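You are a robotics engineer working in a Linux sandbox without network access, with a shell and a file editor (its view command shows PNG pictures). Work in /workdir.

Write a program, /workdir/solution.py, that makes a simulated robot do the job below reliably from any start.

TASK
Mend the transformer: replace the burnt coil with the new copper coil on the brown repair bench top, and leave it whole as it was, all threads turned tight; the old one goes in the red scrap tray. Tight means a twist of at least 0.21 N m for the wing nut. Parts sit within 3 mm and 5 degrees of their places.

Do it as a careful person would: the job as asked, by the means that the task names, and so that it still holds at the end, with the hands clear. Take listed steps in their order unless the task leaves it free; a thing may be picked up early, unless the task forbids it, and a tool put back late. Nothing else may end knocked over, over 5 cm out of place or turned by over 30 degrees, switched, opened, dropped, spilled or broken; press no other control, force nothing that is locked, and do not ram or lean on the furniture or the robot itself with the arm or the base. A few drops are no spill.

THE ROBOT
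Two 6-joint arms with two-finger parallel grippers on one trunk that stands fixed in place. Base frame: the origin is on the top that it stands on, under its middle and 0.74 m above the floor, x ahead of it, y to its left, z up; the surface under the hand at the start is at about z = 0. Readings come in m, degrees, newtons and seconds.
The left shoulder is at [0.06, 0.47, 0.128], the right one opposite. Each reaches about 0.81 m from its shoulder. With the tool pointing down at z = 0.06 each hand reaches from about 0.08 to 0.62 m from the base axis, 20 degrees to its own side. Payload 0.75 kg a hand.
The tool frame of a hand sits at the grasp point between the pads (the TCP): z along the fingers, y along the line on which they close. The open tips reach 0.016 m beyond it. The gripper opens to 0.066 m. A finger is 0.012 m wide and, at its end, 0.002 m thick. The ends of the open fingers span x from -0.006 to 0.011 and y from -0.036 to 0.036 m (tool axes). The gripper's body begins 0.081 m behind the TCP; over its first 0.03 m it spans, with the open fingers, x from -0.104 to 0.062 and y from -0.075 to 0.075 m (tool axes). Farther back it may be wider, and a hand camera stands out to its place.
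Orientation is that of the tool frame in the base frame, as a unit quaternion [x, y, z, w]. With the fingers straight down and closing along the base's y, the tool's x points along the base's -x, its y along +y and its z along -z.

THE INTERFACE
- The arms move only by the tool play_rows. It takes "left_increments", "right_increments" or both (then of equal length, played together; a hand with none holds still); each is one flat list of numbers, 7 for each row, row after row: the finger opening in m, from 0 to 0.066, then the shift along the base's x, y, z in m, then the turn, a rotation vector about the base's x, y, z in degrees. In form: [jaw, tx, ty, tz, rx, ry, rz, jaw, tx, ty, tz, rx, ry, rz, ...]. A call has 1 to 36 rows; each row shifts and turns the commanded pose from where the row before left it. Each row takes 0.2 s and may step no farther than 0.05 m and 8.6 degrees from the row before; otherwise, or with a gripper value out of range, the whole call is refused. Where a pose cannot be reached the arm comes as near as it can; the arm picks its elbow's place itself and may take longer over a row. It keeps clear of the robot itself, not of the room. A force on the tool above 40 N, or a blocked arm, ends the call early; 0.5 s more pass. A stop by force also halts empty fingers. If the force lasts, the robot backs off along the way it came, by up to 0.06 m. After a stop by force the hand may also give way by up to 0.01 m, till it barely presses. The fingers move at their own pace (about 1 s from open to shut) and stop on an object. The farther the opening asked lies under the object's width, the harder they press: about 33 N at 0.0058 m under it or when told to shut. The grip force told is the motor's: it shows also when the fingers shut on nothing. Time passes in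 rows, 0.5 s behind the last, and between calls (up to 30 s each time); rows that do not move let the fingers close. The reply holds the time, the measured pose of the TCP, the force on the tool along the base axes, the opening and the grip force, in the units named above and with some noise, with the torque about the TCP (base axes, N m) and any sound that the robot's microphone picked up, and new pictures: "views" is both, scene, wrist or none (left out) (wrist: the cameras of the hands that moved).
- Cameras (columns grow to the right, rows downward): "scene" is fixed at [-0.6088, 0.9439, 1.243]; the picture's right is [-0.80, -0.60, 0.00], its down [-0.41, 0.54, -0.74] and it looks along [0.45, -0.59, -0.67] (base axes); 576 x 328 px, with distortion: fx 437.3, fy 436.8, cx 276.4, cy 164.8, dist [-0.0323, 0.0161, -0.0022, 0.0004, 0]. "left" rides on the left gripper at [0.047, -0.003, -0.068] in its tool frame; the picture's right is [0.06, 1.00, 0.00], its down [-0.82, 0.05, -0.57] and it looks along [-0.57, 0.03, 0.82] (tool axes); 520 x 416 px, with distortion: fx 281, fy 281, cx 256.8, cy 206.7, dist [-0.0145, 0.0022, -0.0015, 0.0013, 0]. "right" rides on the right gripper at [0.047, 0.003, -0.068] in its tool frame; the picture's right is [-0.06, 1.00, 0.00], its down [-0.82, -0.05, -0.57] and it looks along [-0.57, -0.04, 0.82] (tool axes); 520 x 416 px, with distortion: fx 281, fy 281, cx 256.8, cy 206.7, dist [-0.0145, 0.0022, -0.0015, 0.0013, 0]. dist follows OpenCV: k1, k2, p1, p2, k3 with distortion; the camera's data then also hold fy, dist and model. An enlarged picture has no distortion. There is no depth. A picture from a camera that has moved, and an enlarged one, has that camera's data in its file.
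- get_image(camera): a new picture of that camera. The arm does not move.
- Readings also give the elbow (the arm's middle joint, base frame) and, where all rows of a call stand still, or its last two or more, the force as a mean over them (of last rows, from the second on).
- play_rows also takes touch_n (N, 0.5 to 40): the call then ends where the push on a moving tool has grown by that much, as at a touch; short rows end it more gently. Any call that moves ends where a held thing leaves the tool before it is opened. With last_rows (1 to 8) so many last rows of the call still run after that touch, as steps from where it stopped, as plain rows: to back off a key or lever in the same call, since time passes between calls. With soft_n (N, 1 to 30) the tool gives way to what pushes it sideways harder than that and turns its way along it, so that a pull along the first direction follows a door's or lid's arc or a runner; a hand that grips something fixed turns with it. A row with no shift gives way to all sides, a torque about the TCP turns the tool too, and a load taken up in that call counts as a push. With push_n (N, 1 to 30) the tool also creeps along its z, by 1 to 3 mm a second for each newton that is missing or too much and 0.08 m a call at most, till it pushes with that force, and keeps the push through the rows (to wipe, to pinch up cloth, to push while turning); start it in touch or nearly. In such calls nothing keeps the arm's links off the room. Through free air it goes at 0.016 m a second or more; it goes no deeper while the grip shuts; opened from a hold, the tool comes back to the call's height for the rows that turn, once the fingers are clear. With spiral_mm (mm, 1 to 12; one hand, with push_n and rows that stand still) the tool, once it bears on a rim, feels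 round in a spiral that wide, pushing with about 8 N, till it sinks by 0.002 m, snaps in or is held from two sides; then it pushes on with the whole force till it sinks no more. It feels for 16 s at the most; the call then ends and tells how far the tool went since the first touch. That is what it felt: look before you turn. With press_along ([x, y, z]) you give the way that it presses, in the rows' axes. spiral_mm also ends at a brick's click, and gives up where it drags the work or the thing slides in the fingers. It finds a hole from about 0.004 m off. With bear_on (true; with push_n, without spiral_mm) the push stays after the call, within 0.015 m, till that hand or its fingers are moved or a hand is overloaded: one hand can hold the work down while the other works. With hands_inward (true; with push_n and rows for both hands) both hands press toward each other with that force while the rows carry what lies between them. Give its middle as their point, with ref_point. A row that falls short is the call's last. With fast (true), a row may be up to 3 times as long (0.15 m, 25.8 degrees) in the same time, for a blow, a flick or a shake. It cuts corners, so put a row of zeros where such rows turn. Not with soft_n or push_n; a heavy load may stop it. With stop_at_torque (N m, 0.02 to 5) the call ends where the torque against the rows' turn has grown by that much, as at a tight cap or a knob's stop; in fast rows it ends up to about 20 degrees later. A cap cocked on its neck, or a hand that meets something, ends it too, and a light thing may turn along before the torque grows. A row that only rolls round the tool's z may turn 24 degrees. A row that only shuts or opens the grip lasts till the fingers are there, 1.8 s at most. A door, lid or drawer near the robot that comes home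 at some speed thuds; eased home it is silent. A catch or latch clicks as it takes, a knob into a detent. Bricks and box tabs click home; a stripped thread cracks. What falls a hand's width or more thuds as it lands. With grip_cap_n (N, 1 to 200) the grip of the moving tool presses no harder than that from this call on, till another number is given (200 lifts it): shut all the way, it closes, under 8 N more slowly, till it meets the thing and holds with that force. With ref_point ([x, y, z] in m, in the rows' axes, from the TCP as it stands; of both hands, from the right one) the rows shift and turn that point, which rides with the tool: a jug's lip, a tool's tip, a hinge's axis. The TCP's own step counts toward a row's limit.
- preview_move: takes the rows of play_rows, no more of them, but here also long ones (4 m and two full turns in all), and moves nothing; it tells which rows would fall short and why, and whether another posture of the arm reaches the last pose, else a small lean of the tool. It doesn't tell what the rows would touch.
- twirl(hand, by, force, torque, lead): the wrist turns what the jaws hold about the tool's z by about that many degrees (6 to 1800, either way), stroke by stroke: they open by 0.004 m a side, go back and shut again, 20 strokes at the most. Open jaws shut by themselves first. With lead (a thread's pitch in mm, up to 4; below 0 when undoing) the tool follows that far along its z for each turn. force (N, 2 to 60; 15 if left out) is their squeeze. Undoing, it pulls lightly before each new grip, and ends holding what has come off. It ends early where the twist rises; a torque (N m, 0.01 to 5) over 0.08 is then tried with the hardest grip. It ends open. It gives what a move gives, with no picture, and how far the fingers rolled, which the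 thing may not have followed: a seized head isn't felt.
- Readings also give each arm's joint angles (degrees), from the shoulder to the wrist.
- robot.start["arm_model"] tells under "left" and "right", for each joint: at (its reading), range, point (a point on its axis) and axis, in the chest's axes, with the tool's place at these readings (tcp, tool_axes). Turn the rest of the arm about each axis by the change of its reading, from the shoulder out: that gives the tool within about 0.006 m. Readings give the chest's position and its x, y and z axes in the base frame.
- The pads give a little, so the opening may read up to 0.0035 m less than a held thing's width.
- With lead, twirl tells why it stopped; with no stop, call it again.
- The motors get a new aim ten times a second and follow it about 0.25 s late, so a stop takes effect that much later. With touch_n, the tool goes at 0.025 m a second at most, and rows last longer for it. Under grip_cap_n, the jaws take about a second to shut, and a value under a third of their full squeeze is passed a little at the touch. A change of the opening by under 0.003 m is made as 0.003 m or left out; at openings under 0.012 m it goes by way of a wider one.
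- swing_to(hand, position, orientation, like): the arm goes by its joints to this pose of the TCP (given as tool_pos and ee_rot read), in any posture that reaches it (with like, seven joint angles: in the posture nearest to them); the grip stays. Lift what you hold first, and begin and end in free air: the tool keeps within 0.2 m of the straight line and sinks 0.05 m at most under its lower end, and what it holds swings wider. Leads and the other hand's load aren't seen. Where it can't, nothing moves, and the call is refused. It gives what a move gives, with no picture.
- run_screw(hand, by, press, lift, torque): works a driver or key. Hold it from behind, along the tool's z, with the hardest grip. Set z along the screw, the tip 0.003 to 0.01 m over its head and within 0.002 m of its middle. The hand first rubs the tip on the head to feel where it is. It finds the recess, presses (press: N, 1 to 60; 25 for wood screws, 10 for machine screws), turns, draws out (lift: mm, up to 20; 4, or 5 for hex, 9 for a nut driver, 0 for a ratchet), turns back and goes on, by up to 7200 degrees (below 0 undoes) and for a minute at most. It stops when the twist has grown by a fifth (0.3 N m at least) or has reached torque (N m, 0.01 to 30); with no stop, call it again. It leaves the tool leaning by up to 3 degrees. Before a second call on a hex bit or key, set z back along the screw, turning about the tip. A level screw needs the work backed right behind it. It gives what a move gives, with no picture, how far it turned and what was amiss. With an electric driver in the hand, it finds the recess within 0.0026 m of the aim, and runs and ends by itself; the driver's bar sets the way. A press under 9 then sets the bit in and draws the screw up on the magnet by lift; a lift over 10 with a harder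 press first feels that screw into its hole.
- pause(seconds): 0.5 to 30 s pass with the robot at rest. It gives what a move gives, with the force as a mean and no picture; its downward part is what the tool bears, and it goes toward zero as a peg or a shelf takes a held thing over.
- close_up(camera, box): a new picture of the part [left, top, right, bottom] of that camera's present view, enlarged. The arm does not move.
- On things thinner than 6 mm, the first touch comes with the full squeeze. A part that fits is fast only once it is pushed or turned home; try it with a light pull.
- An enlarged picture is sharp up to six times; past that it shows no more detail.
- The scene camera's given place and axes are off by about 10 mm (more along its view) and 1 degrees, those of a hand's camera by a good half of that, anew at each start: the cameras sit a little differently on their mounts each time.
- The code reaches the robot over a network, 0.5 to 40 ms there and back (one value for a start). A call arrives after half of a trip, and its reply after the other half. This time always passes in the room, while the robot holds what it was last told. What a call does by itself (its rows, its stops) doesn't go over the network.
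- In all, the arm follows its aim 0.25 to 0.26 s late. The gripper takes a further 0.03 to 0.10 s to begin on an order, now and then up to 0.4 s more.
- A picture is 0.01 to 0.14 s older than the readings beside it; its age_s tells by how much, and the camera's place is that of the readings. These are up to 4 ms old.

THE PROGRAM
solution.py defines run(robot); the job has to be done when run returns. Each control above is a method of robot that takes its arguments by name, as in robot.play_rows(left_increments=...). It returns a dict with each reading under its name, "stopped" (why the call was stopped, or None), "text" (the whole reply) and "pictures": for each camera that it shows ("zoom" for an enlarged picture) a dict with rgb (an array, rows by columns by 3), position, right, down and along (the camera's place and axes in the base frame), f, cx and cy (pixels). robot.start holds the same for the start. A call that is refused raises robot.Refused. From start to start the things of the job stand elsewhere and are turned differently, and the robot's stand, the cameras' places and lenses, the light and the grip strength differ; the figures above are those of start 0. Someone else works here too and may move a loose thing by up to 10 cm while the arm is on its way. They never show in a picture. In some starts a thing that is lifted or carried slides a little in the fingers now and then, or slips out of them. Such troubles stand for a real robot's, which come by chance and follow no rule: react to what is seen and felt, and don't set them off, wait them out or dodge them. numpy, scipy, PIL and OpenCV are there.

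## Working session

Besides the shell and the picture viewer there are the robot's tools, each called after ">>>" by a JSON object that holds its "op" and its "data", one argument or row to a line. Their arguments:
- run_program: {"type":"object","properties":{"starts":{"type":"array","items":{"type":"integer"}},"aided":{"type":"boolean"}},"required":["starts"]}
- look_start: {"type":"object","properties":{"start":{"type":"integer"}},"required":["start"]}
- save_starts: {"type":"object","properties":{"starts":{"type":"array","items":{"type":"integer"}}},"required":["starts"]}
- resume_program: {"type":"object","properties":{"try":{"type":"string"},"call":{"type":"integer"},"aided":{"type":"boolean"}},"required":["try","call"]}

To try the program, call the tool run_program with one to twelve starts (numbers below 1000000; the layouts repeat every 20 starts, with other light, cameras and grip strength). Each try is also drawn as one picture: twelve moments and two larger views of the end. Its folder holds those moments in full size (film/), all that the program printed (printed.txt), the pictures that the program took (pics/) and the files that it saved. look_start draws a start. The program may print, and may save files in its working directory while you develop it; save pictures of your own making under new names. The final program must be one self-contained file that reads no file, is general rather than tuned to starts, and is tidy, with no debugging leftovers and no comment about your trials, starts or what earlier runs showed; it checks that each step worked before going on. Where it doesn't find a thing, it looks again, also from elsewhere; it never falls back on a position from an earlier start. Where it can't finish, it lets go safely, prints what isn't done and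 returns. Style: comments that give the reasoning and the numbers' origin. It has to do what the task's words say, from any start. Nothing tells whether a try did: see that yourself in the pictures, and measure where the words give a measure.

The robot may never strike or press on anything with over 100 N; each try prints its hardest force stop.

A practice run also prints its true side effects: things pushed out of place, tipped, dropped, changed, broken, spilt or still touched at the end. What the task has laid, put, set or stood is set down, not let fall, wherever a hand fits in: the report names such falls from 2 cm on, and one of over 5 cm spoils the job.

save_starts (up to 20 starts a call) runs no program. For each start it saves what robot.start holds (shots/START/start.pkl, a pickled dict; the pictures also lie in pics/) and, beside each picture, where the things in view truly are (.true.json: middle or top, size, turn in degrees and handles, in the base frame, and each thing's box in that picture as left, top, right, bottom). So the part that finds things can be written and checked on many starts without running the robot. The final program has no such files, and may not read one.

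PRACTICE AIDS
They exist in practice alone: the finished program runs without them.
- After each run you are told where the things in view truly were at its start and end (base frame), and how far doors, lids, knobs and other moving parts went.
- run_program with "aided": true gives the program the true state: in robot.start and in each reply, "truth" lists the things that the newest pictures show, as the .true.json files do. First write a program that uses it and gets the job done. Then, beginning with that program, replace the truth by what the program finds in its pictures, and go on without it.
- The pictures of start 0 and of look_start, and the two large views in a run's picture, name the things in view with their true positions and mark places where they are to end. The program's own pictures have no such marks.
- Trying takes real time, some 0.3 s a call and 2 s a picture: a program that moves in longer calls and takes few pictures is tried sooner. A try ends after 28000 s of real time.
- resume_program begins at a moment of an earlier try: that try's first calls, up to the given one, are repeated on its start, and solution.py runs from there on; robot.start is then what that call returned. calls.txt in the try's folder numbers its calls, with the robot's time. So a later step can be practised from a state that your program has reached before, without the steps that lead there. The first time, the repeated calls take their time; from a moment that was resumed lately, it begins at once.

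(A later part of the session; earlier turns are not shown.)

View /tmp/m.png

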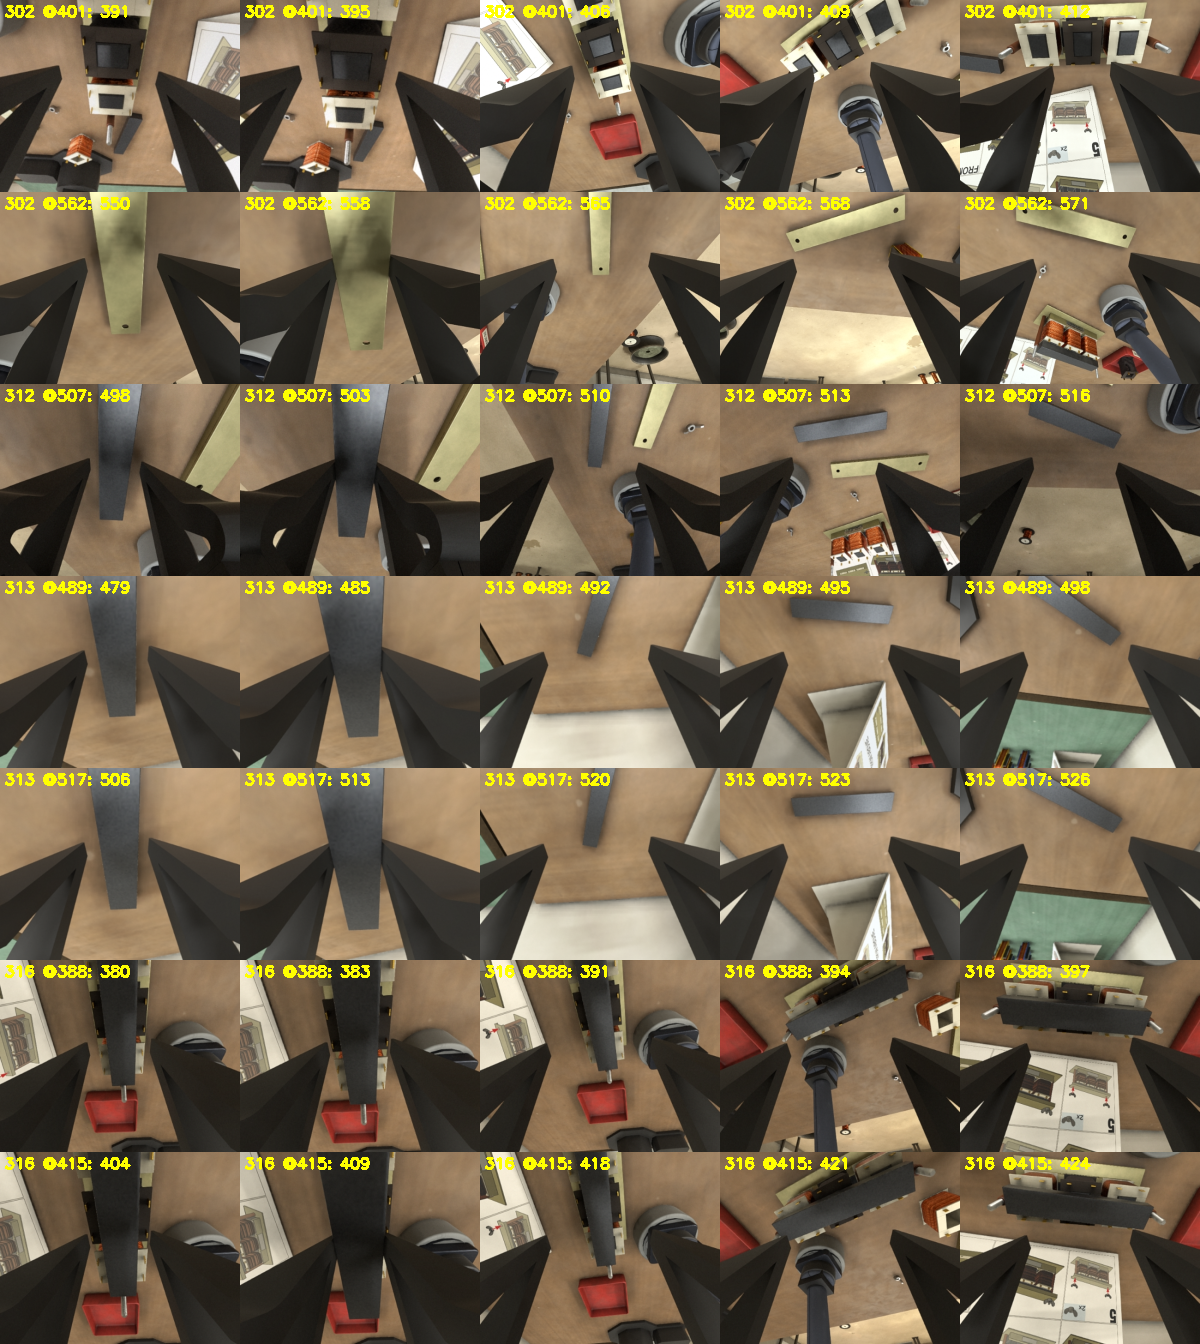

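```bash
cd /workdir; md5sum solution.py runs/075_start319/solution.py runs/073_start300/solution.py; python3 -c "import solution; print(callable(solution.run))"
```

```text
60e4b37e2498c63400adc00f14206873  solution.py
60e4b37e2498c63400adc00f14206873  runs/075_start319/solution.py
60e4b37e2498c63400adc00f14206873  runs/073_start300/solution.py
True
```

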